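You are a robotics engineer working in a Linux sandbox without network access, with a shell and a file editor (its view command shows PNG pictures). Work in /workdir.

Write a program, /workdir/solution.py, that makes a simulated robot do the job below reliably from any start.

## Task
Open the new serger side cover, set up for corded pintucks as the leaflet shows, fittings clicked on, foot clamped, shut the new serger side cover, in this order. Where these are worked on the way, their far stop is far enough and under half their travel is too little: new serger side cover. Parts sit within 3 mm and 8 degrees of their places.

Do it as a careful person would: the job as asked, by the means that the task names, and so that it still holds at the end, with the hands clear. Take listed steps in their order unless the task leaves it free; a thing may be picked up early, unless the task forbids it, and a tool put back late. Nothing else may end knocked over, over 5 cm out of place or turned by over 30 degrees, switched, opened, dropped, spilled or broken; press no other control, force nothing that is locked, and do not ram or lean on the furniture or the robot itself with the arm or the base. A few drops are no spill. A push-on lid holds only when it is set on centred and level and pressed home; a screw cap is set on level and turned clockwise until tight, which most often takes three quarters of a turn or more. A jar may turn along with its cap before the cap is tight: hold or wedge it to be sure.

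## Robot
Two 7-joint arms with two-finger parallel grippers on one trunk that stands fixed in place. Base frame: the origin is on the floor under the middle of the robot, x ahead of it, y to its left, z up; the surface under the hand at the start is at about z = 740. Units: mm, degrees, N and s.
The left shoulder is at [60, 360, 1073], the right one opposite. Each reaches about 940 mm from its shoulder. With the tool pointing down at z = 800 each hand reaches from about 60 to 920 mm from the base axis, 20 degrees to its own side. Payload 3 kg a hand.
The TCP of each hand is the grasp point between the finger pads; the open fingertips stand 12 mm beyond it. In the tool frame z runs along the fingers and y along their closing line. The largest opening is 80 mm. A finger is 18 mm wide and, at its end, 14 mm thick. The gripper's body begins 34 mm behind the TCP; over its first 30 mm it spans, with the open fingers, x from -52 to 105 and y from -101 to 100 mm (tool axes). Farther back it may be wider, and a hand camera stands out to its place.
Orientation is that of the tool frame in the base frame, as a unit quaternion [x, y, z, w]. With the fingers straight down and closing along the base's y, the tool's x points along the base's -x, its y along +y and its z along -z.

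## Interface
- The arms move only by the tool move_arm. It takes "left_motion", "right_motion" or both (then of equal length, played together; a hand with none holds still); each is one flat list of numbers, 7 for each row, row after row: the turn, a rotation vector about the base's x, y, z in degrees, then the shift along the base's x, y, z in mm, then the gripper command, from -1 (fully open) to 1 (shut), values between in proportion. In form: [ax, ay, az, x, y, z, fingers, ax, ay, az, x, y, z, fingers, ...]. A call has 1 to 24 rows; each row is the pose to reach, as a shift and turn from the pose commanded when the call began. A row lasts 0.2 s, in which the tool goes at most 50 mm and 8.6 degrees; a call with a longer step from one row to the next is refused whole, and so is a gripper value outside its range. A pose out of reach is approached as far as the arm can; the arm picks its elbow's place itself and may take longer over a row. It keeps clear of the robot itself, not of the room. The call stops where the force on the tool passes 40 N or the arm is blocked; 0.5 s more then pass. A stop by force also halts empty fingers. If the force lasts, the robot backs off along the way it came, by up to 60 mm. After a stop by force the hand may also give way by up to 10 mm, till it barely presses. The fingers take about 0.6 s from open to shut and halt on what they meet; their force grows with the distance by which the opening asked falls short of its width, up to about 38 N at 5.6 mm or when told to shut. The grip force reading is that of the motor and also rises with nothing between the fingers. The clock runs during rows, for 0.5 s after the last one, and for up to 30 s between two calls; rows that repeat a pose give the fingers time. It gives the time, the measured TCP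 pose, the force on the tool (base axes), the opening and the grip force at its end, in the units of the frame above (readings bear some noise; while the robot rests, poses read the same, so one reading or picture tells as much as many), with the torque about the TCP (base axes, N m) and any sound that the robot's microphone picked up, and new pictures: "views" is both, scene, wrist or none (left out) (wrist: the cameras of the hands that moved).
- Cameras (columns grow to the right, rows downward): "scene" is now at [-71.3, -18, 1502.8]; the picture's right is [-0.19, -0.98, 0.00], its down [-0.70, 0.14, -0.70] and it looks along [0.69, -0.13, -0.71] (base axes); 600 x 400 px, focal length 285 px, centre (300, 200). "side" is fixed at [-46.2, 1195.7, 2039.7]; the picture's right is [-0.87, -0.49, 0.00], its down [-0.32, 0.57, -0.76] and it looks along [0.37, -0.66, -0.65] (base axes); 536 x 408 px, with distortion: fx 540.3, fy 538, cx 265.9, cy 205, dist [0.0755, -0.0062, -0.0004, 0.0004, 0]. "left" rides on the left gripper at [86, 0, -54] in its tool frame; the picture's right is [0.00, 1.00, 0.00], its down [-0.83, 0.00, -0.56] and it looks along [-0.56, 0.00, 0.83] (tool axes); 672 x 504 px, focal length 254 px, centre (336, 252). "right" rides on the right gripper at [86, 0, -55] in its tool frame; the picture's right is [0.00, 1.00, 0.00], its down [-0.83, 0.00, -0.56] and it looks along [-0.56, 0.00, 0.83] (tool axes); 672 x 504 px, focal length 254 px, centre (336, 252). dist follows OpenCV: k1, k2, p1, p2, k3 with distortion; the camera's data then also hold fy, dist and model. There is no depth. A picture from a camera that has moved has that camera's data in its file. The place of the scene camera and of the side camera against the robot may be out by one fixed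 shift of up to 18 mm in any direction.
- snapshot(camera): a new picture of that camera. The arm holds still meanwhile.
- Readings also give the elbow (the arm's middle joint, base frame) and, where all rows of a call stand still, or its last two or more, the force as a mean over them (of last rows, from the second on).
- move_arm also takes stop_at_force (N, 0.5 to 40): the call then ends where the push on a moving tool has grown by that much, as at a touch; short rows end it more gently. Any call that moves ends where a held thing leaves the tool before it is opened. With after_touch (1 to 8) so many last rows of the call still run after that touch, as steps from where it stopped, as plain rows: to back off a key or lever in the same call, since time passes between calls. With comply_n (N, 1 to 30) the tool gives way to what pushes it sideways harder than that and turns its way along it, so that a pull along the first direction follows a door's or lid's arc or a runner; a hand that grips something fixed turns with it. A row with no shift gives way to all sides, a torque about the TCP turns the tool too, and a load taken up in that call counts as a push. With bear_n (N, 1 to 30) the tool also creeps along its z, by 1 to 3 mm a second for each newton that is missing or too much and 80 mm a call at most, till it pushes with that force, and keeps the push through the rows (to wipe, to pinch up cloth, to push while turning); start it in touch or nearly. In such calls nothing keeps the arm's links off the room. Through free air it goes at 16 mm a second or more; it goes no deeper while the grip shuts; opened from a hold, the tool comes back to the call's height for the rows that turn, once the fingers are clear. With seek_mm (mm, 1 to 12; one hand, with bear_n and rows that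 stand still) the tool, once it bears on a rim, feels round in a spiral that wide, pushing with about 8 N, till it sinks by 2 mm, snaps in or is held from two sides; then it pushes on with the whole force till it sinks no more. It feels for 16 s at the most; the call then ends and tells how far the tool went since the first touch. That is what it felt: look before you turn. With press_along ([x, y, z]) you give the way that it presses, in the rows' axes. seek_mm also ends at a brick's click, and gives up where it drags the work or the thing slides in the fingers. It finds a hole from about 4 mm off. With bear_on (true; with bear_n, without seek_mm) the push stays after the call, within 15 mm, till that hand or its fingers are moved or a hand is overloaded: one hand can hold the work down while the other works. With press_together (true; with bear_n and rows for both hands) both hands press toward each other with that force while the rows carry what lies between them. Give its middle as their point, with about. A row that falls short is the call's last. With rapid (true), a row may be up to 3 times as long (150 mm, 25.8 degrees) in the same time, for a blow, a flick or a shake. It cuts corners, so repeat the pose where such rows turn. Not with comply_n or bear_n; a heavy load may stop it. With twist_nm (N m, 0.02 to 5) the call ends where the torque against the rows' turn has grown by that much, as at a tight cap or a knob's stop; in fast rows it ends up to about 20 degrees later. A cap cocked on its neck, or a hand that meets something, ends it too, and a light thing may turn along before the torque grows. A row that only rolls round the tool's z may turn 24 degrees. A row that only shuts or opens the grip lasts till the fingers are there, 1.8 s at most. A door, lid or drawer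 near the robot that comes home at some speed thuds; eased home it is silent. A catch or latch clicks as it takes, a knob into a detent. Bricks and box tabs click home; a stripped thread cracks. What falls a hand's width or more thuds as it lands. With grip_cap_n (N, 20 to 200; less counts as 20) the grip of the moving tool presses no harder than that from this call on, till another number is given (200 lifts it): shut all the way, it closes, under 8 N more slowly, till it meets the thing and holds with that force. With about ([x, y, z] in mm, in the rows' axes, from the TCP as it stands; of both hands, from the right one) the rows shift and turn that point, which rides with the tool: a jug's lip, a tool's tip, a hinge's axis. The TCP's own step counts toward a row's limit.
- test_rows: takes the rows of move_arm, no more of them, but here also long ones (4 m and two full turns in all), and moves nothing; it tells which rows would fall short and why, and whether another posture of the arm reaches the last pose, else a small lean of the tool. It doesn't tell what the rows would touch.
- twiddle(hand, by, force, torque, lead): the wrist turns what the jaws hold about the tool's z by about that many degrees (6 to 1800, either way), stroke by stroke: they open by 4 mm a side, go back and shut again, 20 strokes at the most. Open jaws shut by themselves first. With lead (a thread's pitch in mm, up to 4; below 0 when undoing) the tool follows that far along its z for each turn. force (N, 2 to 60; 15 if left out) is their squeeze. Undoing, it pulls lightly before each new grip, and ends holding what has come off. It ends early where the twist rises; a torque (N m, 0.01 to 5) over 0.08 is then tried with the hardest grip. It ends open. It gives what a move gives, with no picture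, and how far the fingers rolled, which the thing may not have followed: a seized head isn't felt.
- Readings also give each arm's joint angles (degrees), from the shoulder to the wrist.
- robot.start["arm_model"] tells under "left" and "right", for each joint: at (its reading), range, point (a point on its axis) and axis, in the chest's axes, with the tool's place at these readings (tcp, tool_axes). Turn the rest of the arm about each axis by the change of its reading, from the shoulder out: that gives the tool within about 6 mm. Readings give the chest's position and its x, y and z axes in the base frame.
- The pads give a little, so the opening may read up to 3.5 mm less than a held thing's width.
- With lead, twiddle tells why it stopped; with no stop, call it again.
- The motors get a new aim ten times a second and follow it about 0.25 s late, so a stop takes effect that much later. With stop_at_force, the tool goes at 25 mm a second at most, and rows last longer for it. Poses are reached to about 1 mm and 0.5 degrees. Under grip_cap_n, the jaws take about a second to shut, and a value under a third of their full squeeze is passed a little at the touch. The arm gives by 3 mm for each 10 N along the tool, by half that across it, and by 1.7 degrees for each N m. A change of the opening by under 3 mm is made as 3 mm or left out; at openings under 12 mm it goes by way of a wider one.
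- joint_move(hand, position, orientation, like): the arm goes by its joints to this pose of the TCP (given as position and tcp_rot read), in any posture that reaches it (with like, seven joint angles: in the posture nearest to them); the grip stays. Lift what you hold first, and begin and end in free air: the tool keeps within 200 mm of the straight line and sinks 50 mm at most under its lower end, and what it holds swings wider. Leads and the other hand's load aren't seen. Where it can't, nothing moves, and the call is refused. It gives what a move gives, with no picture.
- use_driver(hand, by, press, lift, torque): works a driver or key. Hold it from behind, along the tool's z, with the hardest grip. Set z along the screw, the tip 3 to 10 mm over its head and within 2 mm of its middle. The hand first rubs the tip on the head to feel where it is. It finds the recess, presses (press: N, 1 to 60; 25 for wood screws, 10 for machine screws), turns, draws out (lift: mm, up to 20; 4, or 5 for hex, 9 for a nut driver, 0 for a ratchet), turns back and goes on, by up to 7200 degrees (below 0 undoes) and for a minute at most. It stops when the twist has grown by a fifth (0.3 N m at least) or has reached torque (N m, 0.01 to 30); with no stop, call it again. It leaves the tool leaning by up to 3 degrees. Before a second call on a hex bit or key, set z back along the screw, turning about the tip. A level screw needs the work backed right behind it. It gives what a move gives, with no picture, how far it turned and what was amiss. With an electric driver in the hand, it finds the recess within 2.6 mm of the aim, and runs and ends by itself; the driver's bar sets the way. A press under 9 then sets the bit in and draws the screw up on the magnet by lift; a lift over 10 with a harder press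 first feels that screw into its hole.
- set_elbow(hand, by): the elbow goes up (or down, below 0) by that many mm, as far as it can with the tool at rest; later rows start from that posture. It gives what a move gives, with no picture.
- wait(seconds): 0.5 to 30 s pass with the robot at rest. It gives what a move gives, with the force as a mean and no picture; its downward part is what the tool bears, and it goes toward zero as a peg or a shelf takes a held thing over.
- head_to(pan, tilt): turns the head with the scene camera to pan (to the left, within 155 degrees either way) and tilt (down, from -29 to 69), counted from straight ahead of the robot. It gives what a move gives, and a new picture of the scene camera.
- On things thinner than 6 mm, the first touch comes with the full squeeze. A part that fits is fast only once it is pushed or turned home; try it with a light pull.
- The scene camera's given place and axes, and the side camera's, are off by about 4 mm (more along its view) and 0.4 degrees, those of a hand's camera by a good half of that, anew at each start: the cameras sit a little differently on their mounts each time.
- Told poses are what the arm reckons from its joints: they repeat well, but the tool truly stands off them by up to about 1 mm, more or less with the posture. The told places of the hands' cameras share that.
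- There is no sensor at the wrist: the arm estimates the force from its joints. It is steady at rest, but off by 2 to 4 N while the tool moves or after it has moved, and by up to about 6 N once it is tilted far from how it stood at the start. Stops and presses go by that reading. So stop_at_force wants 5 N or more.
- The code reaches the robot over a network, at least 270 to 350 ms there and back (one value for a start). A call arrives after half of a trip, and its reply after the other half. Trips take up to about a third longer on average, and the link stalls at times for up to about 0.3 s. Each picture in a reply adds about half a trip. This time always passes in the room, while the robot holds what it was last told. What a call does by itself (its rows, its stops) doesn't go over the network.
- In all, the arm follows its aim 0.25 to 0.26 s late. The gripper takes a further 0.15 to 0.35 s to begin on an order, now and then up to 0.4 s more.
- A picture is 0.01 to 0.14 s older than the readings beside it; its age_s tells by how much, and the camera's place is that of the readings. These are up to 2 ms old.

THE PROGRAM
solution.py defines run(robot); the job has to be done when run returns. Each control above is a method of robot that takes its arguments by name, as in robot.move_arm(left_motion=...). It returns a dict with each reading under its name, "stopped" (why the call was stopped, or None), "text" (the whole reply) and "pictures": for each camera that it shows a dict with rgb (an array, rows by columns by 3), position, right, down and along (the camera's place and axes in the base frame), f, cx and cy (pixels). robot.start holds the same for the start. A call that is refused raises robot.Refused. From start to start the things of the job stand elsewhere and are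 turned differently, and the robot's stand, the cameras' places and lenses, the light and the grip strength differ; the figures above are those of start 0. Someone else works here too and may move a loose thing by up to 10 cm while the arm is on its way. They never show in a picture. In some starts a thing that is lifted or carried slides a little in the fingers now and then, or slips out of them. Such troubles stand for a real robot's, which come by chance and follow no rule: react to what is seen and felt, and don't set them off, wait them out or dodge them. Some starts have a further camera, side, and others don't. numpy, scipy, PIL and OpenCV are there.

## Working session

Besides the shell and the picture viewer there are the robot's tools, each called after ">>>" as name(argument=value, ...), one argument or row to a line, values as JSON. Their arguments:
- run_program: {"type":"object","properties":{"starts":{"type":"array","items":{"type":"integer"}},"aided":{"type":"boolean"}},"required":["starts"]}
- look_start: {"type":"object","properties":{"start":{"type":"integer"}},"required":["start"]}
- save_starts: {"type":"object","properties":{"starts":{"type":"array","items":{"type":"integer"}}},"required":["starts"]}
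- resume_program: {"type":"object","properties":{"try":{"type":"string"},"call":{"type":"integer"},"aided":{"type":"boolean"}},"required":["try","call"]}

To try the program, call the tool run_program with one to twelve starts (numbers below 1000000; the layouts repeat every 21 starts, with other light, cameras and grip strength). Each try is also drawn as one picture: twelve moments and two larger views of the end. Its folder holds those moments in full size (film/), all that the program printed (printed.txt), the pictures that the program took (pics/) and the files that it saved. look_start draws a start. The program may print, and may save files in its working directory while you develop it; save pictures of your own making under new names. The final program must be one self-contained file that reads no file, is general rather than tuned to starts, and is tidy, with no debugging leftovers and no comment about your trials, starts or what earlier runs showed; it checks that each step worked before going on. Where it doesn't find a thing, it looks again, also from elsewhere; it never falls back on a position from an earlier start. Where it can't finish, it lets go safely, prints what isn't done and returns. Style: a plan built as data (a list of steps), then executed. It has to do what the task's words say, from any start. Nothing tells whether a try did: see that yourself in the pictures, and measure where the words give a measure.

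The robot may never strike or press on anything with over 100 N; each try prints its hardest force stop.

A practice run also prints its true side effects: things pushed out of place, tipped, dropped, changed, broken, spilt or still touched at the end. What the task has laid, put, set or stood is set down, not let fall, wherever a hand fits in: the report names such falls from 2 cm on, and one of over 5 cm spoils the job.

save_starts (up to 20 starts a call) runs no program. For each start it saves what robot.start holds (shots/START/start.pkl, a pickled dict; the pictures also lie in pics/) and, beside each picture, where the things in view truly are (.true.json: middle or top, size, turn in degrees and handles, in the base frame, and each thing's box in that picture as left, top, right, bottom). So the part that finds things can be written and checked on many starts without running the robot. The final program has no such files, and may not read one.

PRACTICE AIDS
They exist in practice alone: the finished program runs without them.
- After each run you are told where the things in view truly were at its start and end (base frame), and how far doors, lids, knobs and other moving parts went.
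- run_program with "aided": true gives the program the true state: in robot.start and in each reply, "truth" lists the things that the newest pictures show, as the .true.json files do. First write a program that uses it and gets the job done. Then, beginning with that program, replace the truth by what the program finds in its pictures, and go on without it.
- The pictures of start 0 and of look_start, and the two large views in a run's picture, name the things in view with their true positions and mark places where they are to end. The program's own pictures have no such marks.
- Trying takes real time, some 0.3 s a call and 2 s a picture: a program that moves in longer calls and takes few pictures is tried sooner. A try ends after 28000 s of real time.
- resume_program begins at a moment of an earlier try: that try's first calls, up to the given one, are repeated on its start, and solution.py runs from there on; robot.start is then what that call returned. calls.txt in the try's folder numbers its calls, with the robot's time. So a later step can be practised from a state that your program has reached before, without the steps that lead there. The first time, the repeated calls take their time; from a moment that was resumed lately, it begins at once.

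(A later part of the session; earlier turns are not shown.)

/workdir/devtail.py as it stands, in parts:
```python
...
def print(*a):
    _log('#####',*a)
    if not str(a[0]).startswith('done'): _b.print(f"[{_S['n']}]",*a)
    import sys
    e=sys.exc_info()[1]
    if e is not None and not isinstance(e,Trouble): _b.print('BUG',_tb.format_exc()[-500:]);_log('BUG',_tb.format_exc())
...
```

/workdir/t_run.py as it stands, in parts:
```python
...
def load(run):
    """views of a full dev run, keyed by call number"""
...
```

>>> run_program(
  starts=[159,168,149,152,146,157],
  aided=true,
)

```text
start 159: the program ran to its end; ended at 1264 s after 633 calls; force stops 0; side effects: none; picture: runs/064_start159/film.png
truly, at the start (base frame, mm): new serger side cover middle [429.0, -19.0, 809.0], turned to -0.0 degrees (shut 0.0, open 55.0); corded tuck foot middle [525.0, 162.0, 764.0], turned -118.0 degrees; cone holder middle [461.0, -368.0, 762.0], turned -116.0 degrees; serger cone middle [716.0, -449.0, 796.0], turned -79.0 degrees; cone holder middle [621.0, -494.0, 762.0], turned -116.0 degrees; serger cone middle [653.0, -603.0, 796.0], turned -91.0 degrees; cone holder middle [531.0, -463.0, 762.0], turned -82.0 degrees; serger cone middle [617.0, -362.0, 796.0], turned -103.0 degrees; cord reel middle [466.0, -256.0, 758.0], turned -67.0 degrees; pintuck guide middle [505.0, 115.0, 763.0], turned -118.0 degrees; reel cap middle [447.0, -441.0, 746.0], turned -67.0 degrees; thread bar middle [800.0, -325.0, 840.0], turned -159.0 degrees; new serger stitch length dial middle [572.0, -283.0, 962.0], turned to 90.0 degrees (shut 0.0, open 180.0); new serger hem selector middle [521.0, -232.0, 964.0], slid to -0.0 (shut 0.0, open 14.0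); new serger presser foot lever middle [441.0, 48.0, 912.0], turned to 0.0 degrees (shut 0.0, open 50.0); new serger speed slider middle [476.0, -100.0, 959.0], slid to 0.0 (shut 0.0, open 20.0)
truly, at the end (base frame, mm): new serger side cover middle [429.0, -19.0, 809.0], turned to 0.0 degrees (shut 0.0, open 55.0); corded tuck foot middle [463.0, -56.0, 859.0], turned -69.0 degrees; cone holder middle [700.0, -171.0, 971.0], turned -5.0 degrees; serger cone middle [675.0, -103.0, 1009.0], turned -79.0 degrees; cone holder middle [721.0, -243.0, 971.0], turned -41.0 degrees; serger cone middle [700.0, -171.0, 1009.0], turned -66.0 degrees; cone holder middle [675.0, -102.0, 971.0], turned 125.0 degrees; serger cone middle [721.0, -241.0, 1009.0], turned -73.0 degrees; cord reel middle [635.0, -280.0, 967.0], turned 7.0 degrees; pintuck guide middle [420.0, -68.0, 856.0], turned -70.0 degrees; reel cap middle [635.0, -280.0, 991.0], turned -38.0 degrees; thread bar middle [635.0, -173.0, 1198.0], turned -69.0 degrees; new serger stitch length dial middle [572.0, -283.0, 962.0], turned to 90.0 degrees (shut 0.0, open 180.0); new serger hem selector middle [521.0, -232.0, 964.0], slid to -0.0 (shut 0.0, open 14.0)
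truly, parts that move: new serger side cover turns from 0 (shut) to 55 (open) degrees: -0 at the start, -0 to 55 on the way, 0 at the end; new serger stitch length dial turns from 0 (shut) to 180 (open) degrees: 90 at the start, 90 to 90 on the way, 90 at the end; new serger hem selector slides from 0 (shut) to 14 (open) mm: -0 at the start, -0 to -0 on the way, -0 at the end; new serger presser foot lever turns from 0 (shut) to 50 (open) degrees: 0 at the start, 0 to 50 on the way, 50 at the end; new serger speed slider slides from 0 (shut) to 20 (open) mm: 0 at the start, 0 to 0 on the way, 0 at the end; new serger threading door turns from 0 (shut) to 85 (open) degrees: -0 at the start, -0 to -0 on the way, -0 at the end; new serger presser bar slides from 0 (shut) to 7 (open) mm: 0 at the start, 0 to 6.6 on the way, 6.5 at the end; new serger needle bar slides from 0 (shut) to 14 (open) mm: -0 at the start, -0 to -0 on the way, -0 at the end
[553] trouble: stand the thread bar in the mast: the bar has moved
calls 633 cpu 118

start 168: the program ran to its end; ended at 1147 s after 547 calls; force stops 0; side effects: none; picture: runs/064_start168/film.png
truly, at the start (base frame, mm): new serger side cover middle [479.0, 31.0, 809.0], turned to -0.0 degrees (shut 0.0, open 55.0); corded tuck foot middle [593.0, 250.0, 764.0], turned -81.0 degrees; cone holder middle [605.0, -250.0, 762.0], turned -110.0 degrees; serger cone middle [761.0, -443.0, 796.0], turned -95.0 degrees; cone holder middle [587.0, -406.0, 762.0], turned -95.0 degrees; serger cone middle [675.0, -543.0, 796.0], turned -88.0 degrees; cone holder middle [547.0, -521.0, 762.0], turned -95.0 degrees; serger cone middle [663.0, -399.0, 796.0], turned -106.0 degrees; cord reel middle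 [394.0, -301.0, 758.0], turned -106.0 degrees; pintuck guide middle [605.0, 201.0, 763.0], turned -81.0 degrees; reel cap middle [513.0, -310.0, 746.0], turned -103.0 degrees; thread bar middle [830.0, -279.0, 840.0], turned -177.0 degrees; new serger stitch length dial middle [622.0, -233.0, 962.0], turned to 90.0 degrees (shut 0.0, open 180.0); new serger hem selector middle [571.0, -182.0, 964.0], slid to -0.0 (shut 0.0, open 14.0); new serger speed slider middle [526.0, -50.0, 959.0], slid to 0.0 (shut 0.0, open 20.0); new serger presser foot lever middle [491.0, 98.0, 912.0], turned to 0.0 degrees (shut 0.0, open 50.0)
truly, at the end (base frame, mm): new serger side cover middle [479.0, 31.0, 809.0], turned to 0.0 degrees (shut 0.0, open 55.0); corded tuck foot middle [514.0, -6.0, 859.0], turned -71.0 degrees; cone holder middle [772.0, -194.0, 971.0], turned -84.0 degrees; serger cone middle [726.0, -53.0, 1009.0], turned -84.0 degrees; cone holder middle [726.0, -53.0, 971.0], turned 110.0 degrees; serger cone middle [751.0, -121.0, 1009.0], turned -68.0 degrees; cone holder middle [750.0, -120.0, 971.0], turned 110.0 degrees; serger cone middle [772.0, -194.0, 1009.0], turned -66.0 degrees; cord reel middle [686.0, -230.0, 967.0], turned 90.0 degrees; pintuck guide middle [470.0, -18.0, 856.0], turned -71.0 degrees; reel cap middle [686.0, -230.0, 991.0], turned -73.0 degrees; thread bar middle [686.0, -122.0, 1198.0], turned -70.0 degrees; new serger stitch length dial middle [622.0, -233.0, 962.0], turned to 90.0 degrees (shut 0.0, open 180.0); new serger hem selector middle [571.0, -182.0, 964.0], slid to -0.0 (shut 0.0, open 14.0)
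truly, parts that move: new serger side cover turns from 0 (shut) to 55 (open) degrees: -0 at the start, -0 to 55 on the way, 0 at the end; new serger stitch length dial turns from 0 (shut) to 180 (open) degrees: 90 at the start, 90 to 90 on the way, 90 at the end; new serger hem selector slides from 0 (shut) to 14 (open) mm: -0 at the start, -0 to -0 on the way, -0 at the end; new serger speed slider slides from 0 (shut) to 20 (open) mm: 0 at the start, 0 to 0 on the way, 0 at the end; new serger presser foot lever turns from 0 (shut) to 50 (open) degrees: 0 at the start, 0 to 0 on the way, 0 at the end; new serger threading door turns from 0 (shut) to 85 (open) degrees: -0 at the start, -0 to -0 on the way, -0 at the end; new serger needle bar slides from 0 (shut) to 14 (open) mm: -0 at the start, -0 to -0 on the way, -0 at the end; new serger presser bar slides from 0 (shut) to 7 (open) mm: 0 at the start, 0 to 6.6 on the way, 6.6 at the end
calls 547 cpu 112

start 149: the program ran to its end; ended at 1114 s after 517 calls; force stops 1, the hardest at 66 N; side effects: none; picture: runs/064_start149/film.png
truly, at the start (base frame, mm): new serger side cover middle [529.0, 81.0, 809.0], turned to -0.0 degrees (shut 0.0, open 55.0); corded tuck foot middle [741.0, 295.0, 764.0], turned -105.0 degrees; cone holder middle [636.0, -295.0, 762.0], turned -71.0 degrees; serger cone middle [708.0, -381.0, 796.0], turned -90.0 degrees; cone holder middle [631.0, -380.0, 762.0], turned -81.0 degrees; serger cone middle [715.0, -494.0, 796.0], turned -101.0 degrees; cone holder middle [558.0, -476.0, 762.0], turned -114.0 degrees; serger cone middle [822.0, -224.0, 796.0], turned -102.0 degrees; cord reel middle [535.0, -242.0, 758.0], turned -83.0 degrees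; pintuck guide middle [732.0, 244.0, 763.0], turned -105.0 degrees; reel cap middle [440.0, -235.0, 746.0], turned -88.0 degrees; thread bar middle [927.0, -356.0, 840.0], turned -154.0 degrees; new serger stitch length dial middle [672.0, -183.0, 962.0], turned to 90.0 degrees (shut 0.0, open 180.0); new serger presser foot lever middle [541.0, 148.0, 912.0], turned to 0.0 degrees (shut 0.0, open 50.0); new serger hem selector middle [621.0, -132.0, 964.0], slid to -0.0 (shut 0.0, open 14.0); new serger speed slider middle [576.0, 0.0, 959.0], slid to 0.0 (shut 0.0, open 20.0)
truly, at the end (base frame, mm): new serger side cover middle [529.0, 81.0, 809.0], turned to 0.0 degrees (shut 0.0, open 55.0); corded tuck foot middle [564.0, 43.0, 859.0], turned -69.0 degrees; cone holder middle [822.0, -143.0, 971.0], turned 62.0 degrees; serger cone middle [776.0, -2.0, 1009.0], turned 130.0 degrees; cone holder middle [800.0, -71.0, 971.0], turned -166.0 degrees; serger cone middle [801.0, -72.0, 1009.0], turned -151.0 degrees; cone holder middle [776.0, -2.0, 971.0], turned 62.0 degrees; serger cone middle [821.0, -145.0, 1009.0], turned -112.0 degrees; cord reel middle [735.0, -180.0, 967.0], turned 83.0 degrees; pintuck guide middle [520.0, 32.0, 856.0], turned -70.0 degrees; reel cap middle [735.0, -180.0, 991.0], turned -58.0 degrees; thread bar middle [737.0, -72.0, 1198.0], turned -71.0 degrees
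truly, parts that move: new serger side cover turns from 0 (shut) to 55 (open) degrees: -0 at the start, -0 to 55 on the way, 0 at the end; new serger stitch length dial turns from 0 (shut) to 180 (open) degrees: 90 at the start, 90 to 90 on the way, 90 at the end; new serger presser foot lever turns from 0 (shut) to 50 (open) degrees: 0 at the start, 0 to 50 on the way, 50 at the end; new serger hem selector slides from 0 (shut) to 14 (open) mm: -0 at the start, -0 to -0 on the way, -0 at the end; new serger speed slider slides from 0 (shut) to 20 (open) mm: 0 at the start, 0 to 0 on the way, 0 at the end; new serger threading door turns from 0 (shut) to 85 (open) degrees: -0 at the start, -0 to -0 on the way, -0 at the end; new serger needle bar slides from 0 (shut) to 14 (open) mm: -0 at the start, -0 to -0 on the way, -0 at the end; new serger presser bar slides from 0 (shut) to 7 (open) mm: 0 at the start, 0 to 6.6 on the way, 6.5 at the end
calls 517 cpu 164

start 152: the program ran to its end; ended at 1295 s after 629 calls; force stops 0; side effects: none; picture: runs/064_start152/film.png
truly, at the start (base frame, mm): new serger side cover middle [429.0, 81.0, 809.0], turned to -0.0 degrees (shut 0.0, open 55.0); corded tuck foot middle [602.0, 377.0, 764.0], turned -55.0 degrees; cone holder middle [490.0, -259.0, 762.0], turned -75.0 degrees; serger cone middle [611.0, -374.0, 796.0], turned -92.0 degrees; cone holder middle [524.0, -376.0, 762.0], turned -92.0 degrees; serger cone middle [605.0, -491.0, 796.0], turned -94.0 degrees; cone holder middle [521.0, -479.0, 762.0], turned -120.0 degrees; serger cone middle [613.0, -271.0, 796.0], turned -67.0 degrees; cord reel middle [456.0, -187.0, 758.0], turned -78.0 degrees; pintuck guide middle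 [634.0, 337.0, 763.0], turned -55.0 degrees; reel cap middle [458.0, -394.0, 746.0], turned -96.0 degrees; thread bar middle [785.0, -402.0, 840.0], turned 151.0 degrees; new serger stitch length dial middle [572.0, -183.0, 962.0], turned to 90.0 degrees (shut 0.0, open 180.0); new serger hem selector middle [521.0, -132.0, 964.0], slid to -0.0 (shut 0.0, open 14.0); new serger speed slider middle [476.0, 0.0, 959.0], slid to 0.0 (shut 0.0, open 20.0); new serger presser foot lever middle [441.0, 148.0, 912.0], turned to 0.0 degrees (shut 0.0, open 50.0)
truly, at the end (base frame, mm): new serger side cover middle [429.0, 81.0, 809.0], turned to 0.0 degrees (shut 0.0, open 55.0); corded tuck foot middle [464.0, 43.0, 859.0], turned -68.0 degrees; cone holder middle [700.0, -70.0, 971.0], turned 129.0 degrees; serger cone middle [675.0, -4.0, 1009.0], turned -92.0 degrees; cone holder middle [676.0, -3.0, 971.0], turned 72.0 degrees; serger cone middle [701.0, -71.0, 1009.0], turned -73.0 degrees; cone holder middle [721.0, -144.0, 971.0], turned -44.0 degrees; serger cone middle [722.0, -145.0, 1009.0], turned -67.0 degrees; cord reel middle [636.0, -180.0, 967.0], turned -57.0 degrees; pintuck guide middle [420.0, 32.0, 856.0], turned -71.0 degrees; reel cap middle [635.0, -180.0, 991.0], turned -83.0 degrees; thread bar middle [636.0, -72.0, 1198.0], turned -70.0 degrees; new serger presser foot lever middle [446.0, 150.0, 900.0], turned to 50.0 degrees (shut 0.0, open 50.0); new serger stitch length dial middle [572.0, -183.0, 962.0], turned to 90.0 degrees (shut 0.0, open 180.0); new serger hem selector middle [521.0, -132.0, 964.0], slid to -0.0 (shut 0.0, open 14.0)
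truly, parts that move: new serger side cover turns from 0 (shut) to 55 (open) degrees: -0 at the start, -0 to 55 on the way, 0 at the end; new serger stitch length dial turns from 0 (shut) to 180 (open) degrees: 90 at the start, 90 to 90 on the way, 90 at the end; new serger hem selector slides from 0 (shut) to 14 (open) mm: -0 at the start, -0 to -0 on the way, -0 at the end; new serger speed slider slides from 0 (shut) to 20 (open) mm: 0 at the start, 0 to 0 on the way, 0 at the end; new serger presser foot lever turns from 0 (shut) to 50 (open) degrees: 0 at the start, 0 to 50 on the way, 50 at the end; new serger threading door turns from 0 (shut) to 85 (open) degrees: -0 at the start, -0 to -0 on the way, -0 at the end; new serger presser bar slides from 0 (shut) to 7 (open) mm: 0 at the start, 0 to 6.5 on the way, 6.5 at the end; new serger needle bar slides from 0 (shut) to 14 (open) mm: -0 at the start, -0 to -0 on the way, -0 at the end
[91] trouble: lay the guide ready on the bed: what was gripped has slipped out of the fingers
[170] trouble: lay the guide ready on the bed: the guide has moved
calls 629 cpu 157

start 146: the program ran to its end; ended at 1136 s after 580 calls; force stops 0; side effects: none; picture: runs/064_start146/film.png
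truly, at the start (base frame, mm): new serger side cover middle [479.0, 31.0, 809.0], turned to -0.0 degrees (shut 0.0, open 55.0); corded tuck foot middle [523.0, 235.0, 764.0], turned -106.0 degrees; cone holder middle [528.0, -231.0, 762.0], turned -95.0 degrees; serger cone middle [680.0, -429.0, 796.0], turned -82.0 degrees; cone holder middle [549.0, -336.0, 762.0], turned -90.0 degrees; serger cone middle [780.0, -459.0, 796.0], turned -82.0 degrees; cone holder middle [673.0, -526.0, 762.0], turned -52.0 degrees; serger cone middle [668.0, -342.0, 796.0], turned -113.0 degrees; cord reel middle [617.0, -251.0, 758.0], turned -74.0 degrees; pintuck guide middle [513.0, 185.0, 763.0], turned -106.0 degrees; reel cap middle [477.0, -313.0, 746.0], turned -105.0 degrees; thread bar middle [978.0, -323.0, 840.0], turned 177.0 degrees; new serger stitch length dial middle [622.0, -233.0, 962.0], turned to 90.0 degrees (shut 0.0, open 180.0); new serger hem selector middle [571.0, -182.0, 964.0], slid to -0.0 (shut 0.0, open 14.0); new serger speed slider middle [526.0, -50.0, 959.0], slid to 0.0 (shut 0.0, open 20.0); new serger presser foot lever middle [491.0, 98.0, 912.0], turned to 0.0 degrees (shut 0.0, open 50.0)
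truly, at the end (base frame, mm): new serger side cover middle [479.0, 31.0, 809.0], turned to 0.0 degrees (shut 0.0, open 55.0); corded tuck foot middle [514.0, -6.0, 859.0], turned -69.0 degrees; cone holder middle [771.0, -194.0, 971.0], turned -49.0 degrees; serger cone middle [724.0, -54.0, 1009.0], turned -82.0 degrees; cone holder middle [725.0, -53.0, 971.0], turned 115.0 degrees; serger cone middle [750.0, -122.0, 1009.0], turned -57.0 degrees; cone holder middle [750.0, -121.0, 971.0], turned 154.0 degrees; serger cone middle [771.0, -196.0, 1009.0], turned -72.0 degrees; cord reel middle [685.0, -230.0, 967.0], turned -80.0 degrees; pintuck guide middle [470.0, -18.0, 856.0], turned -70.0 degrees; reel cap middle [685.0, -230.0, 991.0], turned -76.0 degrees; thread bar middle [686.0, -122.0, 1198.0], turned -70.0 degrees; new serger stitch length dial middle [622.0, -233.0, 962.0], turned to 90.0 degrees (shut 0.0, open 180.0); new serger hem selector middle [571.0, -182.0, 964.0], slid to -0.0 (shut 0.0, open 14.0)
truly, parts that move: new serger side cover turns from 0 (shut) to 55 (open) degrees: -0 at the start, -0 to 55 on the way, 0 at the end; new serger stitch length dial turns from 0 (shut) to 180 (open) degrees: 90 at the start, 90 to 90 on the way, 90 at the end; new serger hem selector slides from 0 (shut) to 14 (open) mm: -0 at the start, -0 to -0 on the way, -0 at the end; new serger speed slider slides from 0 (shut) to 20 (open) mm: 0 at the start, 0 to 0 on the way, 0 at the end; new serger presser foot lever turns from 0 (shut) to 50 (open) degrees: 0 at the start, 0 to 50 on the way, 50 at the end; new serger threading door turns from 0 (shut) to 85 (open) degrees: -0 at the start, -0 to -0 on the way, -0 at the end; new serger differential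 feed lever turns from -15 (shut) to 38 (open) degrees: -0 at the start, -0 to -0 on the way, -0 at the end; new serger needle bar slides from 0 (shut) to 14 (open) mm: -0 at the start, -0 to -0 on the way, -0 at the end
[262] trouble: put a cone holder on the middle pin: no longer in its place: holder 2
calls 580 cpu 123

start 157: the program ran to its end; ended at 1175 s after 575 calls; force stops 0; side effects: none; picture: runs/064_start157/film.png
truly, at the start (base frame, mm): new serger side cover middle [429.0, -19.0, 809.0], turned to -0.0 degrees (shut 0.0, open 55.0); corded tuck foot middle [541.0, 328.0, 764.0], turned -96.0 degrees; cone holder middle [530.0, -390.0, 762.0], turned -81.0 degrees; serger cone middle [626.0, -480.0, 796.0], turned -94.0 degrees; cone holder middle [450.0, -387.0, 762.0], turned -82.0 degrees; serger cone middle [717.0, -536.0, 796.0], turned -70.0 degrees; cone holder middle [538.0, -595.0, 762.0], turned -86.0 degrees; serger cone middle [652.0, -400.0, 796.0], turned -103.0 degrees; cord reel middle [505.0, -307.0, 758.0], turned -118.0 degrees; pintuck guide middle [539.0, 277.0, 763.0], turned -96.0 degrees; reel cap middle [455.0, -501.0, 746.0], turned -96.0 degrees; thread bar middle [887.0, -411.0, 840.0], turned 154.0 degrees; new serger stitch length dial middle [572.0, -283.0, 962.0], turned to 90.0 degrees (shut 0.0, open 180.0); new serger hem selector middle [521.0, -232.0, 964.0], slid to -0.0 (shut 0.0, open 14.0); new serger presser foot lever middle [441.0, 48.0, 912.0], turned to 0.0 degrees (shut 0.0, open 50.0); new serger threading door middle [524.0, -231.0, 850.0], turned to -0.0 degrees (shut 0.0, open 85.0)
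truly, at the end (base frame, mm): new serger side cover middle [429.0, -19.0, 809.0], turned to 0.0 degrees (shut 0.0, open 55.0); corded tuck foot middle [464.0, -57.0, 859.0], turned -69.0 degrees; cone holder middle [721.0, -244.0, 971.0], turned 14.0 degrees; serger cone middle [674.0, -105.0, 1009.0], turned -91.0 degrees; cone holder middle [675.0, -103.0, 971.0], turned 123.0 degrees; serger cone middle [699.0, -172.0, 1009.0], turned -35.0 degrees; cone holder middle [699.0, -171.0, 971.0], turned 4.0 degrees; serger cone middle [720.0, -246.0, 1009.0], turned -63.0 degrees; cord reel middle [635.0, -281.0, 967.0], turned -27.0 degrees; pintuck guide middle [420.0, -68.0, 856.0], turned -71.0 degrees; reel cap middle [635.0, -280.0, 991.0], turned -76.0 degrees; thread bar middle [636.0, -172.0, 1198.0], turned -70.0 degrees; new serger stitch length dial middle [572.0, -283.0, 962.0], turned to 90.0 degrees (shut 0.0, open 180.0); new serger hem selector middle [521.0, -232.0, 964.0], slid to -0.0 (shut 0.0, open 14.0)
truly, parts that move: new serger side cover turns from 0 (shut) to 55 (open) degrees: -0 at the start, -0 to 55 on the way, 0 at the end; new serger stitch length dial turns from 0 (shut) to 180 (open) degrees: 90 at the start, 90 to 90 on the way, 90 at the end; new serger hem selector slides from 0 (shut) to 14 (open) mm: -0 at the start, -0 to -0 on the way, -0 at the end; new serger presser foot lever turns from 0 (shut) to 50 (open) degrees: 0 at the start, 0 to 50 on the way, 50 at the end; new serger threading door turns from 0 (shut) to 85 (open) degrees: -0 at the start, -0 to -0 on the way, -0 at the end; new serger speed slider slides from 0 (shut) to 20 (open) mm: 0 at the start, 0 to 0 on the way, 0 at the end; new serger presser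 bar slides from 0 (shut) to 7 (open) mm: 0 at the start, 0 to 6.5 on the way, 6.5 at the end; new serger needle bar slides from 0 (shut) to 14 (open) mm: -0 at the start, -0 to -0 on the way, -0 at the end
calls 575 cpu 104
```

```bash
cd /workdir && export OMP_NUM_THREADS=1 && grep -n "40 N" runs/064_start149/log.txt | cut -c1-400; grep -n -A12 "done: slide the foot" runs/064_start168/log.txt | cut -c1-220; python - <<'E'
import pickle
for run in ('064_start168','064_start159'):
    P=pickle.load(open(f'runs/{run}/views.pkl','rb'))
    print(run)
    for v in P['views']:
        for t in v['truth'] or []:
            if 'lever' in t['name'] or 'presser' in t['name']: print(v['n'],v['side'],{k:t[k] for k in t if k not in('box',)})
E
```

```text
90:[157 t336] ##### done: slide the foot under the presser bar
91-[158 t338]   grip (0,) 0.0
92-[166 t357]   call move_arm left [-27.8, 47.2, 916.7] F [-1.0, -3.8, 2.2] gap 0.0 ['heard: click']  
93-[168 t359]   grip (0,) 0.0
94-[169 t362] ##### done: clamp the foot with the lever
95-[175 t373]   look right [-115.6, -70.6, 924.9] az 20 tilt 0 gap 80.1
96-[175 t373]   plate [-0.3, -0.1, -0.1] yaw -0.0 lean 0
97-[175 t373]   at plate foot [-29.7, -70.7, 855.0] -90.1
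98-[176 t376]   grip (30,) 30.3
99-[177 t379]   HOP OFF right [31.0, 4.0, 10.0, 138.0, -1.0, 38.0, 22.0] -> [36.0, -10.0, 15.0, 150.0, -32.0, 33.0, -27.0] like [40.0, -10.0, 11.0, 149.0, -33.0, 33.0, -26.0] room 40
100-[178 t382]   HOP OFF right [36.0, -10.0, 15.0, 150.0, -32.0, 33.0, -27.0] -> [51.0, -3.0, -4.0, 146.0, -67.0, 26.0, -86.0] like [58.0, -3.0, -10.0, 146.0, -67.0, 27.0, -86.0] room 40
101-[179 t384]   HOP OFF right [51.0, -3.0, -4.0, 146.0, -67.0, 26.0, -86.0] -> [49.0, 2.0, -4.0, 143.0, -95.0, 22.0, -136.0] like [72.0, 2.0, -28.0, 143.0, -94.0, 21.0, -136.0] room 36
102-[185 t396]   call move_arm right [-49.3, -71.0, 869.6] F [1.0, 0.9, -1.4] gap 30.1 [] stopped in row 10 (right hand): the forc 
064_start168
4 left {'name': 'new serger presser foot lever', 'centre': [491.0, 98.0, 912.0], 'handles': [[484.0, 96.0, 911.0]], 'moves': 'turns', 'axis': [0.34, -0.94, 0.0], 'pivot': [505.0, 104.0, 912.0], 'now': 0.0, 'shut_open': [0.0, 50.0]}
6 left {'name': 'new serger presser foot lever', 'centre': [491.0, 98.0, 912.0], 'handles': [[484.0, 96.0, 911.0]], 'moves': 'turns', 'axis': [0.34, -0.94, 0.0], 'pivot': [505.0, 104.0, 912.0], 'now': 0.0, 'shut_open': [0.0, 50.0]}
6 left {'name': 'new serger presser bar', 'centre': [550.0, 7.0, 898.0], 'moves': 'slides', 'axis': [0.0, 0.0, -1.0], 'now': 0.0, 'shut_open': [0.0, 7.0]}
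9 left {'name': 'new serger presser foot lever', 'centre': [491.0, 98.0, 912.0], 'handles': [[484.0, 96.0, 911.0]], 'moves': 'turns', 'axis': [0.34, -0.94, 0.0], 'pivot': [505.0, 104.0, 912.0], 'now': 0.0, 'shut_open': [0.0, 50.0]}
9 left {'name': 'new serger presser bar', 'centre': [550.0, 7.0, 898.0], 'moves': 'slides', 'axis': [0.0, 0.0, -1.0], 'now': 0.0, 'shut_open': [0.0, 7.0]}
14 left {'name': 'new serger presser foot lever', 'centre': [491.0, 98.0, 912.0], 'handles': [[484.0, 96.0, 911.0]], 'moves': 'turns', 'axis': [0.34, -0.94, 0.0], 'pivot': [505.0, 104.0, 912.0], 'now': 0.0, 'shut_open': [0.0, 50.0]}
18 right {'name': 'new serger presser foot lever', 'centre': [491.0, 98.0, 912.0], 'handles': [[484.0, 96.0, 911.0]], 'moves': 'turns', 'axis': [0.34, -0.94, 0.0], 'pivot': [505.0, 104.0, 912.0], 'now': 0.0, 'shut_open': [0.0, 50.0]}
23 right {'name': 'new serger differential feed lever', 'centre': [615.0, -235.0, 811.0], 'handles': [[613.0, -238.0, 811.0]], 'moves': 'turns', 'axis': [-0.34, 0.94, 0.0], 'pivot': [666.0, -204.0, 815.0], 'now': -0.0, 'shut_open': [-15.0, 38.0]}
25 right {'name': 'new serger presser foot lever', 'centre': [491.0, 98.0, 912.0], 'handles': [[484.0, 96.0, 911.0]], 'moves': 'turns', 'axis': [0.34, -0.94, 0.0], 'pivot': [505.0, 104.0, 912.0], 'now': 0.0, 'shut_open': [0.0, 50.0]}
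28 right {'name': 'new serger presser foot lever', 'centre': [491.0, 98.0, 912.0], 'handles': [[484.0, 96.0, 911.0]], 'moves': 'turns', 'axis': [0.34, -0.94, 0.0], 'pivot': [505.0, 104.0, 912.0], 'now': 0.0, 'shut_open': [0.0, 50.0]}
30 right {'name': 'new serger presser foot lever', 'centre': [491.0, 98.0, 912.0], 'handles': [[484.0, 96.0, 911.0]], 'moves': 'turns', 'axis': [0.34, -0.94, 0.0], 'pivot': [505.0, 104.0, 912.0], 'now': 0.0, 'shut_open': [0.0, 50.0]}
72 left {'name': 'new serger presser bar', 'centre': [550.0, 7.0, 898.0], 'moves': 'slides', 'axis': [0.0, 0.0, -1.0], 'now': 0.0, 'shut_open': [0.0, 7.0]}
91 left {'name': 'new serger presser foot lever', 'centre': [491.0, 98.0, 912.0], 'handles': [[484.0, 96.0, 911.0]], 'moves': 'turns', 'axis': [0.34, -0.94, 0.0], 'pivot': [505.0, 104.0, 912.0], 'now': 0.0, 'shut_open': [0.0, 50.0]}
91 left {'name': 'new serger presser bar', 'centre': [550.0, 7.0, 898.0], 'moves': 'slides', 'axis': [0.0, 0.0, -1.0], 'now': 0.0, 'shut_open': [0.0, 7.0]}
93 left {'name': 'new serger presser bar', 'centre': [550.0, 7.0, 898.0], 'moves': 'slides', 'axis': [0.0, 0.0, -1.0], 'now': 0.0, 'shut_open': [0.0, 7.0]}
112 left {'name': 'new serger presser bar', 'centre': [550.0, 7.0, 898.0], 'moves': 'slides', 'axis': [0.0, 0.0, -1.0], 'now': 0.0, 'shut_open': [0.0, 7.0]}
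130 right {'name': 'new serger presser bar', 'centre': [550.0, 7.0, 898.0], 'moves': 'slides', 'axis': [0.0, 0.0, -1.0], 'now': 0.0, 'shut_open': [0.0, 7.0]}
157 right {'name': 'new serger presser bar', 'centre': [550.0, 7.0, 898.0], 'moves': 'slides', 'axis': [0.0, 0.0, -1.0], 'now': 0.0, 'shut_open': [0.0, 7.0]}
175 right {'name': 'new serger presser bar', 'centre': [550.0, 7.0, 892.0], 'moves': 'slides', 'axis': [0.0, 0.0, -1.0], 'now': 6.6, 'shut_open': [0.0, 7.0]}
203 right {'name': 'new serger presser bar', 'centre': [550.0, 7.0, 892.0], 'moves': 'slides', 'axis': [0.0, 0.0, -1.0], 'now': 6.6, 'shut_open': [0.0, 7.0]}
205 right {'name': 'new serger presser bar', 'centre': [550.0, 7.0, 892.0], 'moves': 'slides', 'axis': [0.0, 0.0, -1.0], 'now': 6.6, 'shut_open': [0.0, 7.0]}
258 right {'name': 'new serger presser bar', 'centre': [550.0, 7.0, 892.0], 'moves': 'slides', 'axis': [0.0, 0.0, -1.0], 'now': 6.6, 'shut_open': [0.0, 7.0]}
264 right {'name': 'new serger presser bar', 'centre': [550.0, 7.0, 892.0], 'moves': 'slides', 'axis': [0.0, 0.0, -1.0], 'now': 6.6, 'shut_open': [0.0, 7.0]}
270 right {'name': 'new serger differential feed lever', 'centre': [615.0, -235.0, 811.0], 'handles': [[613.0, -238.0, 811.0]], 'moves': 'turns', 'axis': [-0.34, 0.94, 0.0], 'pivot': [666.0, -204.0, 815.0], 'now': -0.0, 'shut_open': [-15.0, 38.0]}
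272 right {'name': 'new serger differential feed lever', 'centre': [615.0, -235.0, 811.0], 'handles': [[613.0, -238.0, 811.0]], 'moves': 'turns', 'axis': [-0.34, 0.94, 0.0], 'pivot': [666.0, -204.0, 815.0], 'now': -0.0, 'shut_open': [-15.0, 38.0]}
284 right {'name': 'new serger presser bar', 'centre': [550.0, 7.0, 892.0], 'moves': 'slides', 'axis': [0.0, 0.0, -1.0], 'now': 6.6, 'shut_open': [0.0, 7.0]}
289 right {'name': 'new serger presser bar', 'centre': [550.0, 7.0, 892.0], 'moves': 'slides', 'axis': [0.0, 0.0, -1.0], 'now': 6.6, 'shut_open': [0.0, 7.0]}
295 right {'name': 'new serger differential feed lever', 'centre': [615.0, -235.0, 811.0], 'handles': [[613.0, -238.0, 811.0]], 'moves': 'turns', 'axis': [-0.34, 0.94, 0.0], 'pivot': [666.0, -204.0, 815.0], 'now': -0.0, 'shut_open': [-15.0, 38.0]}
297 right {'name': 'new serger differential feed lever', 'centre': [615.0, -235.0, 811.0], 'handles': [[613.0, -238.0, 811.0]], 'moves': 'turns', 'axis': [-0.34, 0.94, 0.0], 'pivot': [666.0, -204.0, 815.0], 'now': -0.0, 'shut_open': [-15.0, 38.0]}
330 right {'name': 'new serger presser bar', 'centre': [550.0, 7.0, 892.0], 'moves': 'slides', 'axis': [0.0, 0.0, -1.0], 'now': 6.6, 'shut_open': [0.0, 7.0]}
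336 right {'name': 'new serger presser bar', 'centre': [550.0, 7.0, 892.0], 'moves': 'slides', 'axis': [0.0, 0.0, -1.0], 'now': 6.6, 'shut_open': [0.0, 7.0]}
340 right {'name': 'new serger differential feed lever', 'centre': [615.0, -235.0, 811.0], 'handles': [[613.0, -238.0, 811.0]], 'moves': 'turns', 'axis': [-0.34, 0.94, 0.0], 'pivot': [666.0, -204.0, 815.0], 'now': -0.0, 'shut_open': [-15.0, 38.0]}
357 right {'name': 'new serger presser bar', 'centre': [550.0, 7.0, 892.0], 'moves': 'slides', 'axis': [0.0, 0.0, -1.0], 'now': 6.6, 'shut_open': [0.0, 7.0]}
363 right {'name': 'new serger presser bar', 'centre': [550.0, 7.0, 892.0], 'moves': 'slides', 'axis': [0.0, 0.0, -1.0], 'now': 6.6, 'shut_open': [0.0, 7.0]}
366 right {'name': 'new serger differential feed lever', 'centre': [615.0, -235.0, 811.0], 'handles': [[613.0, -238.0, 811.0]], 'moves': 'turns', 'axis': [-0.34, 0.94, 0.0], 'pivot': [666.0, -204.0, 815.0], 'now': -0.0, 'shut_open': [-15.0, 38.0]}
368 right {'name': 'new serger differential feed lever', 'centre': [615.0, -235.0, 811.0], 'handles': [[613.0, -238.0, 811.0]], 'moves': 'turns', 'axis': [-0.34, 0.94, 0.0], 'pivot': [666.0, -204.0, 815.0], 'now': -0.0, 'shut_open': [-15.0, 38.0]}
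404 right {'name': 'new serger presser bar', 'centre': [550.0, 7.0, 892.0], 'moves': 'slides', 'axis': [0.0, 0.0, -1.0], 'now': 6.6, 'shut_open': [0.0, 7.0]}
410 right {'name': 'new serger differential feed lever', 'centre': [615.0, -235.0, 811.0], 'handles': [[613.0, -238.0, 811.0]], 'moves': 'turns', 'axis': [-0.34, 0.94, 0.0], 'pivot': [666.0, -204.0, 815.0], 'now': -0.0, 'shut_open': [-15.0, 38.0]}
415 right {'name': 'new serger differential feed lever', 'centre': [615.0, -235.0, 811.0], 'handles': [[613.0, -238.0, 811.0]], 'moves': 'turns', 'axis': [-0.34, 0.94, 0.0], 'pivot': [666.0, -204.0, 815.0], 'now': -0.0, 'shut_open': [-15.0, 38.0]}
417 right {'name': 'new serger differential feed lever', 'centre': [615.0, -235.0, 811.0], 'handles': [[613.0, -238.0, 811.0]], 'moves': 'turns', 'axis': [-0.34, 0.94, 0.0], 'pivot': [666.0, -204.0, 815.0], 'now': -0.0, 'shut_open': [-15.0, 38.0]}
437 right {'name': 'new serger differential feed lever', 'centre': [615.0, -235.0, 811.0], 'handles': [[613.0, -238.0, 811.0]], 'moves': 'turns', 'axis': [-0.34, 0.94, 0.0], 'pivot': [666.0, -204.0, 815.0], 'now': -0.0, 'shut_open': [-15.0, 38.0]}
470 right {'name': 'new serger presser bar', 'centre': [550.0, 7.0, 892.0], 'moves': 'slides', 'axis': [0.0, 0.0, -1.0], 'now': 6.6, 'shut_open': [0.0, 7.0]}
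477 right {'name': 'new serger presser bar', 'centre': [550.0, 7.0, 892.0], 'moves': 'slides', 'axis': [0.0, 0.0, -1.0], 'now': 6.6, 'shut_open': [0.0, 7.0]}
530 right {'name': 'new serger presser bar', 'centre': [550.0, 7.0, 892.0], 'moves': 'slides', 'axis': [0.0, 0.0, -1.0], 'now': 6.6, 'shut_open': [0.0, 7.0]}
064_start159
4 left {'name': 'new serger presser foot lever', 'centre': [441.0, 48.0, 912.0], 'handles': [[434.0, 46.0, 911.0]], 'moves': 'turns', 'axis': [0.34, -0.94, 0.0], 'pivot': [456.0, 54.0, 912.0], 'now': 0.0, 'shut_open': [0.0, 50.0]}
6 left {'name': 'new serger presser foot lever', 'centre': [441.0, 48.0, 912.0], 'handles': [[434.0, 46.0, 911.0]], 'moves': 'turns', 'axis': [0.34, -0.94, 0.0], 'pivot': [456.0, 54.0, 912.0], 'now': 0.0, 'shut_open': [0.0, 50.0]}
6 left {'name': 'new serger presser bar', 'centre': [500.0, -43.0, 898.0], 'moves': 'slides', 'axis': [0.0, 0.0, -1.0], 'now': 0.0, 'shut_open': [0.0, 7.0]}
9 left {'name': 'new serger presser foot lever', 'centre': [441.0, 48.0, 912.0], 'handles': [[434.0, 46.0, 911.0]], 'moves': 'turns', 'axis': [0.34, -0.94, 0.0], 'pivot': [456.0, 54.0, 912.0], 'now': 0.0, 'shut_open': [0.0, 50.0]}
9 left {'name': 'new serger presser bar', 'centre': [500.0, -43.0, 898.0], 'moves': 'slides', 'axis': [0.0, 0.0, -1.0], 'now': 0.0, 'shut_open': [0.0, 7.0]}
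36 left {'name': 'new serger presser foot lever', 'centre': [441.0, 48.0, 912.0], 'handles': [[434.0, 46.0, 911.0]], 'moves': 'turns', 'axis': [0.34, -0.94, 0.0], 'pivot': [456.0, 54.0, 912.0], 'now': 0.0, 'shut_open': [0.0, 50.0]}
45 left {'name': 'new serger presser foot lever', 'centre': [441.0, 48.0, 912.0], 'handles': [[434.0, 46.0, 911.0]], 'moves': 'turns', 'axis': [0.34, -0.94, 0.0], 'pivot': [456.0, 54.0, 912.0], 'now': 0.0, 'shut_open': [0.0, 50.0]}
51 left {'name': 'new serger presser foot lever', 'centre': [441.0, 48.0, 912.0], 'handles': [[434.0, 46.0, 911.0]], 'moves': 'turns', 'axis': [0.34, -0.94, 0.0], 'pivot': [456.0, 54.0, 912.0], 'now': 0.0, 'shut_open': [0.0, 50.0]}
51 left {'name': 'new serger presser bar', 'centre': [500.0, -43.0, 898.0], 'moves': 'slides', 'axis': [0.0, 0.0, -1.0], 'now': 0.0, 'shut_open': [0.0, 7.0]}
54 left {'name': 'new serger presser foot lever', 'centre': [441.0, 48.0, 912.0], 'handles': [[434.0, 46.0, 911.0]], 'moves': 'turns', 'axis': [0.34, -0.94, 0.0], 'pivot': [456.0, 54.0, 912.0], 'now': 0.0, 'shut_open': [0.0, 50.0]}
54 left {'name': 'new serger presser bar', 'centre': [500.0, -43.0, 898.0], 'moves': 'slides', 'axis': [0.0, 0.0, -1.0], 'now': 0.0, 'shut_open': [0.0, 7.0]}
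76 left {'name': 'new serger presser bar', 'centre': [500.0, -43.0, 898.0], 'moves': 'slides', 'axis': [0.0, 0.0, -1.0], 'now': 0.0, 'shut_open': [0.0, 7.0]}
86 left {'name': 'new serger presser foot lever', 'centre': [441.0, 48.0, 912.0], 'handles': [[434.0, 46.0, 911.0]], 'moves': 'turns', 'axis': [0.34, -0.94, 0.0], 'pivot': [456.0, 54.0, 912.0], 'now': 0.0, 'shut_open': [0.0, 50.0]}
86 left {'name': 'new serger presser bar', 'centre': [500.0, -43.0, 898.0], 'moves': 'slides', 'axis': [0.0, 0.0, -1.0], 'now': 0.0, 'shut_open': [0.0, 7.0]}
91 left {'name': 'new serger presser foot lever', 'centre': [441.0, 48.0, 912.0], 'handles': [[434.0, 46.0, 911.0]], 'moves': 'turns', 'axis': [0.34, -0.94, 0.0], 'pivot': [456.0, 54.0, 912.0], 'now': 0.0, 'shut_open': [0.0, 50.0]}
91 left {'name': 'new serger presser bar', 'centre': [500.0, -43.0, 898.0], 'moves': 'slides', 'axis': [0.0, 0.0, -1.0], 'now': 0.0, 'shut_open': [0.0, 7.0]}
96 left {'name': 'new serger presser foot lever', 'centre': [441.0, 48.0, 912.0], 'handles': [[434.0, 46.0, 911.0]], 'moves': 'turns', 'axis': [0.34, -0.94, 0.0], 'pivot': [456.0, 54.0, 912.0], 'now': 0.0, 'shut_open': [0.0, 50.0]}
96 left {'name': 'new serger presser bar', 'centre': [500.0, -43.0, 898.0], 'moves': 'slides', 'axis': [0.0, 0.0, -1.0], 'now': 0.0, 'shut_open': [0.0, 7.0]}
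100 left {'name': 'new serger presser foot lever', 'centre': [441.0, 48.0, 912.0], 'handles': [[434.0, 46.0, 911.0]], 'moves': 'turns', 'axis': [0.34, -0.94, 0.0], 'pivot': [456.0, 54.0, 912.0], 'now': 0.0, 'shut_open': [0.0, 50.0]}
100 left {'name': 'new serger presser bar', 'centre': [500.0, -43.0, 898.0], 'moves': 'slides', 'axis': [0.0, 0.0, -1.0], 'now': 0.0, 'shut_open': [0.0, 7.0]}
140 right {'name': 'new serger presser bar', 'centre': [500.0, -43.0, 898.0], 'moves': 'slides', 'axis': [0.0, 0.0, -1.0], 'now': 0.0, 'shut_open': [0.0, 7.0]}
193 right {'name': 'new serger presser bar', 'centre': [500.0, -43.0, 898.0], 'moves': 'slides', 'axis': [0.0, 0.0, -1.0], 'now': 0.0, 'shut_open': [0.0, 7.0]}
338 right {'name': 'new serger differential feed lever', 'centre': [565.0, -285.0, 811.0], 'handles': [[563.0, -288.0, 811.0]], 'moves': 'turns', 'axis': [-0.34, 0.94, 0.0], 'pivot': [615.0, -254.0, 815.0], 'now': -0.0, 'shut_open': [-15.0, 38.0]}
340 right {'name': 'new serger differential feed lever', 'centre': [565.0, -285.0, 811.0], 'handles': [[563.0, -288.0, 811.0]], 'moves': 'turns', 'axis': [-0.34, 0.94, 0.0], 'pivot': [615.0, -254.0, 815.0], 'now': -0.0, 'shut_open': [-15.0, 38.0]}
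369 right {'name': 'new serger differential feed lever', 'centre': [565.0, -285.0, 811.0], 'handles': [[563.0, -288.0, 811.0]], 'moves': 'turns', 'axis': [-0.34, 0.94, 0.0], 'pivot': [615.0, -254.0, 815.0], 'now': -0.0, 'shut_open': [-15.0, 38.0]}
371 right {'name': 'new serger differential feed lever', 'centre': [565.0, -285.0, 811.0], 'handles': [[563.0, -288.0, 811.0]], 'moves': 'turns', 'axis': [-0.34, 0.94, 0.0], 'pivot': [615.0, -254.0, 815.0], 'now': -0.0, 'shut_open': [-15.0, 38.0]}
383 right {'name': 'new serger presser bar', 'centre': [500.0, -43.0, 892.0], 'moves': 'slides', 'axis': [0.0, 0.0, -1.0], 'now': 6.5, 'shut_open': [0.0, 7.0]}
392 right {'name': 'new serger presser bar', 'centre': [500.0, -43.0, 892.0], 'moves': 'slides', 'axis': [0.0, 0.0, -1.0], 'now': 6.5, 'shut_open': [0.0, 7.0]}
399 right {'name': 'new serger differential feed lever', 'centre': [565.0, -285.0, 811.0], 'handles': [[563.0, -288.0, 811.0]], 'moves': 'turns', 'axis': [-0.34, 0.94, 0.0], 'pivot': [615.0, -254.0, 815.0], 'now': -0.0, 'shut_open': [-15.0, 38.0]}
401 right {'name': 'new serger differential feed lever', 'centre': [565.0, -285.0, 811.0], 'handles': [[563.0, -288.0, 811.0]], 'moves': 'turns', 'axis': [-0.34, 0.94, 0.0], 'pivot': [615.0, -254.0, 815.0], 'now': -0.0, 'shut_open': [-15.0, 38.0]}
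442 right {'name': 'new serger differential feed lever', 'centre': [565.0, -285.0, 811.0], 'handles': [[563.0, -288.0, 811.0]], 'moves': 'turns', 'axis': [-0.34, 0.94, 0.0], 'pivot': [615.0, -254.0, 815.0], 'now': -0.0, 'shut_open': [-15.0, 38.0]}
445 right {'name': 'new serger differential feed lever', 'centre': [565.0, -285.0, 811.0], 'handles': [[563.0, -288.0, 811.0]], 'moves': 'turns', 'axis': [-0.34, 0.94, 0.0], 'pivot': [615.0, -254.0, 815.0], 'now': -0.0, 'shut_open': [-15.0, 38.0]}
460 right {'name': 'new serger presser bar', 'centre': [500.0, -43.0, 892.0], 'moves': 'slides', 'axis': [0.0, 0.0, -1.0], 'now': 6.5, 'shut_open': [0.0, 7.0]}
466 right {'name': 'new serger presser bar', 'centre': [500.0, -43.0, 892.0], 'moves': 'slides', 'axis': [0.0, 0.0, -1.0], 'now': 6.5, 'shut_open': [0.0, 7.0]}
471 right {'name': 'new serger differential feed lever', 'centre': [565.0, -285.0, 811.0], 'handles': [[563.0, -288.0, 811.0]], 'moves': 'turns', 'axis': [-0.34, 0.94, 0.0], 'pivot': [615.0, -254.0, 815.0], 'now': -0.0, 'shut_open': [-15.0, 38.0]}
475 right {'name': 'new serger differential feed lever', 'centre': [565.0, -285.0, 811.0], 'handles': [[563.0, -288.0, 811.0]], 'moves': 'turns', 'axis': [-0.34, 0.94, 0.0], 'pivot': [615.0, -254.0, 815.0], 'now': -0.0, 'shut_open': [-15.0, 38.0]}
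501 right {'name': 'new serger differential feed lever', 'centre': [565.0, -285.0, 811.0], 'handles': [[563.0, -288.0, 811.0]], 'moves': 'turns', 'axis': [-0.34, 0.94, 0.0], 'pivot': [615.0, -254.0, 815.0], 'now': -0.0, 'shut_open': [-15.0, 38.0]}
504 right {'name': 'new serger differential feed lever', 'centre': [565.0, -285.0, 811.0], 'handles': [[563.0, -288.0, 811.0]], 'moves': 'turns', 'axis': [-0.34, 0.94, 0.0], 'pivot': [615.0, -254.0, 815.0], 'now': -0.0, 'shut_open': [-15.0, 38.0]}
514 right {'name': 'new serger differential feed lever', 'centre': [565.0, -285.0, 811.0], 'handles': [[563.0, -288.0, 811.0]], 'moves': 'turns', 'axis': [-0.34, 0.94, 0.0], 'pivot': [615.0, -254.0, 815.0], 'now': -0.0, 'shut_open': [-15.0, 38.0]}
519 right {'name': 'new serger differential feed lever', 'centre': [565.0, -285.0, 811.0], 'handles': [[563.0, -288.0, 811.0]], 'moves': 'turns', 'axis': [-0.34, 0.94, 0.0], 'pivot': [615.0, -254.0, 815.0], 'now': -0.0, 'shut_open': [-15.0, 38.0]}
524 right {'name': 'new serger differential feed lever', 'centre': [565.0, -285.0, 811.0], 'handles': [[563.0, -288.0, 811.0]], 'moves': 'turns', 'axis': [-0.34, 0.94, 0.0], 'pivot': [615.0, -254.0, 815.0], 'now': -0.0, 'shut_open': [-15.0, 38.0]}
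526 right {'name': 'new serger differential feed lever', 'centre': [565.0, -285.0, 811.0], 'handles': [[563.0, -288.0, 811.0]], 'moves': 'turns', 'axis': [-0.34, 0.94, 0.0], 'pivot': [615.0, -254.0, 815.0], 'now': -0.0, 'shut_open': [-15.0, 38.0]}
545 right {'name': 'new serger differential feed lever', 'centre': [565.0, -285.0, 811.0], 'handles': [[563.0, -288.0, 811.0]], 'moves': 'turns', 'axis': [-0.34, 0.94, 0.0], 'pivot': [615.0, -254.0, 815.0], 'now': -0.0, 'shut_open': [-15.0, 38.0]}
551 right {'name': 'new serger differential feed lever', 'centre': [565.0, -285.0, 811.0], 'handles': [[563.0, -288.0, 811.0]], 'moves': 'turns', 'axis': [-0.34, 0.94, 0.0], 'pivot': [615.0, -254.0, 815.0], 'now': -0.0, 'shut_open': [-15.0, 38.0]}
553 right {'name': 'new serger differential feed lever', 'centre': [565.0, -285.0, 811.0], 'handles': [[563.0, -288.0, 811.0]], 'moves': 'turns', 'axis': [-0.34, 0.94, 0.0], 'pivot': [615.0, -254.0, 815.0], 'now': -0.0, 'shut_open': [-15.0, 38.0]}
555 right {'name': 'new serger differential feed lever', 'centre': [565.0, -285.0, 811.0], 'handles': [[563.0, -288.0, 811.0]], 'moves': 'turns', 'axis': [-0.34, 0.94, 0.0], 'pivot': [615.0, -254.0, 815.0], 'now': -0.0, 'shut_open': [-15.0, 38.0]}
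557 right {'name': 'new serger differential feed lever', 'centre': [565.0, -285.0, 811.0], 'handles': [[563.0, -288.0, 811.0]], 'moves': 'turns', 'axis': [-0.34, 0.94, 0.0], 'pivot': [615.0, -254.0, 815.0], 'now': -0.0, 'shut_open': [-15.0, 38.0]}
590 right {'name': 'new serger presser bar', 'centre': [500.0, -43.0, 892.0], 'moves': 'slides', 'axis': [0.0, 0.0, -1.0], 'now': 6.5, 'shut_open': [0.0, 7.0]}
617 right {'name': 'new serger presser bar', 'centre': [500.0, -43.0, 892.0], 'moves': 'slides', 'axis': [0.0, 0.0, -1.0], 'now': 6.5, 'shut_open': [0.0, 7.0]}
```

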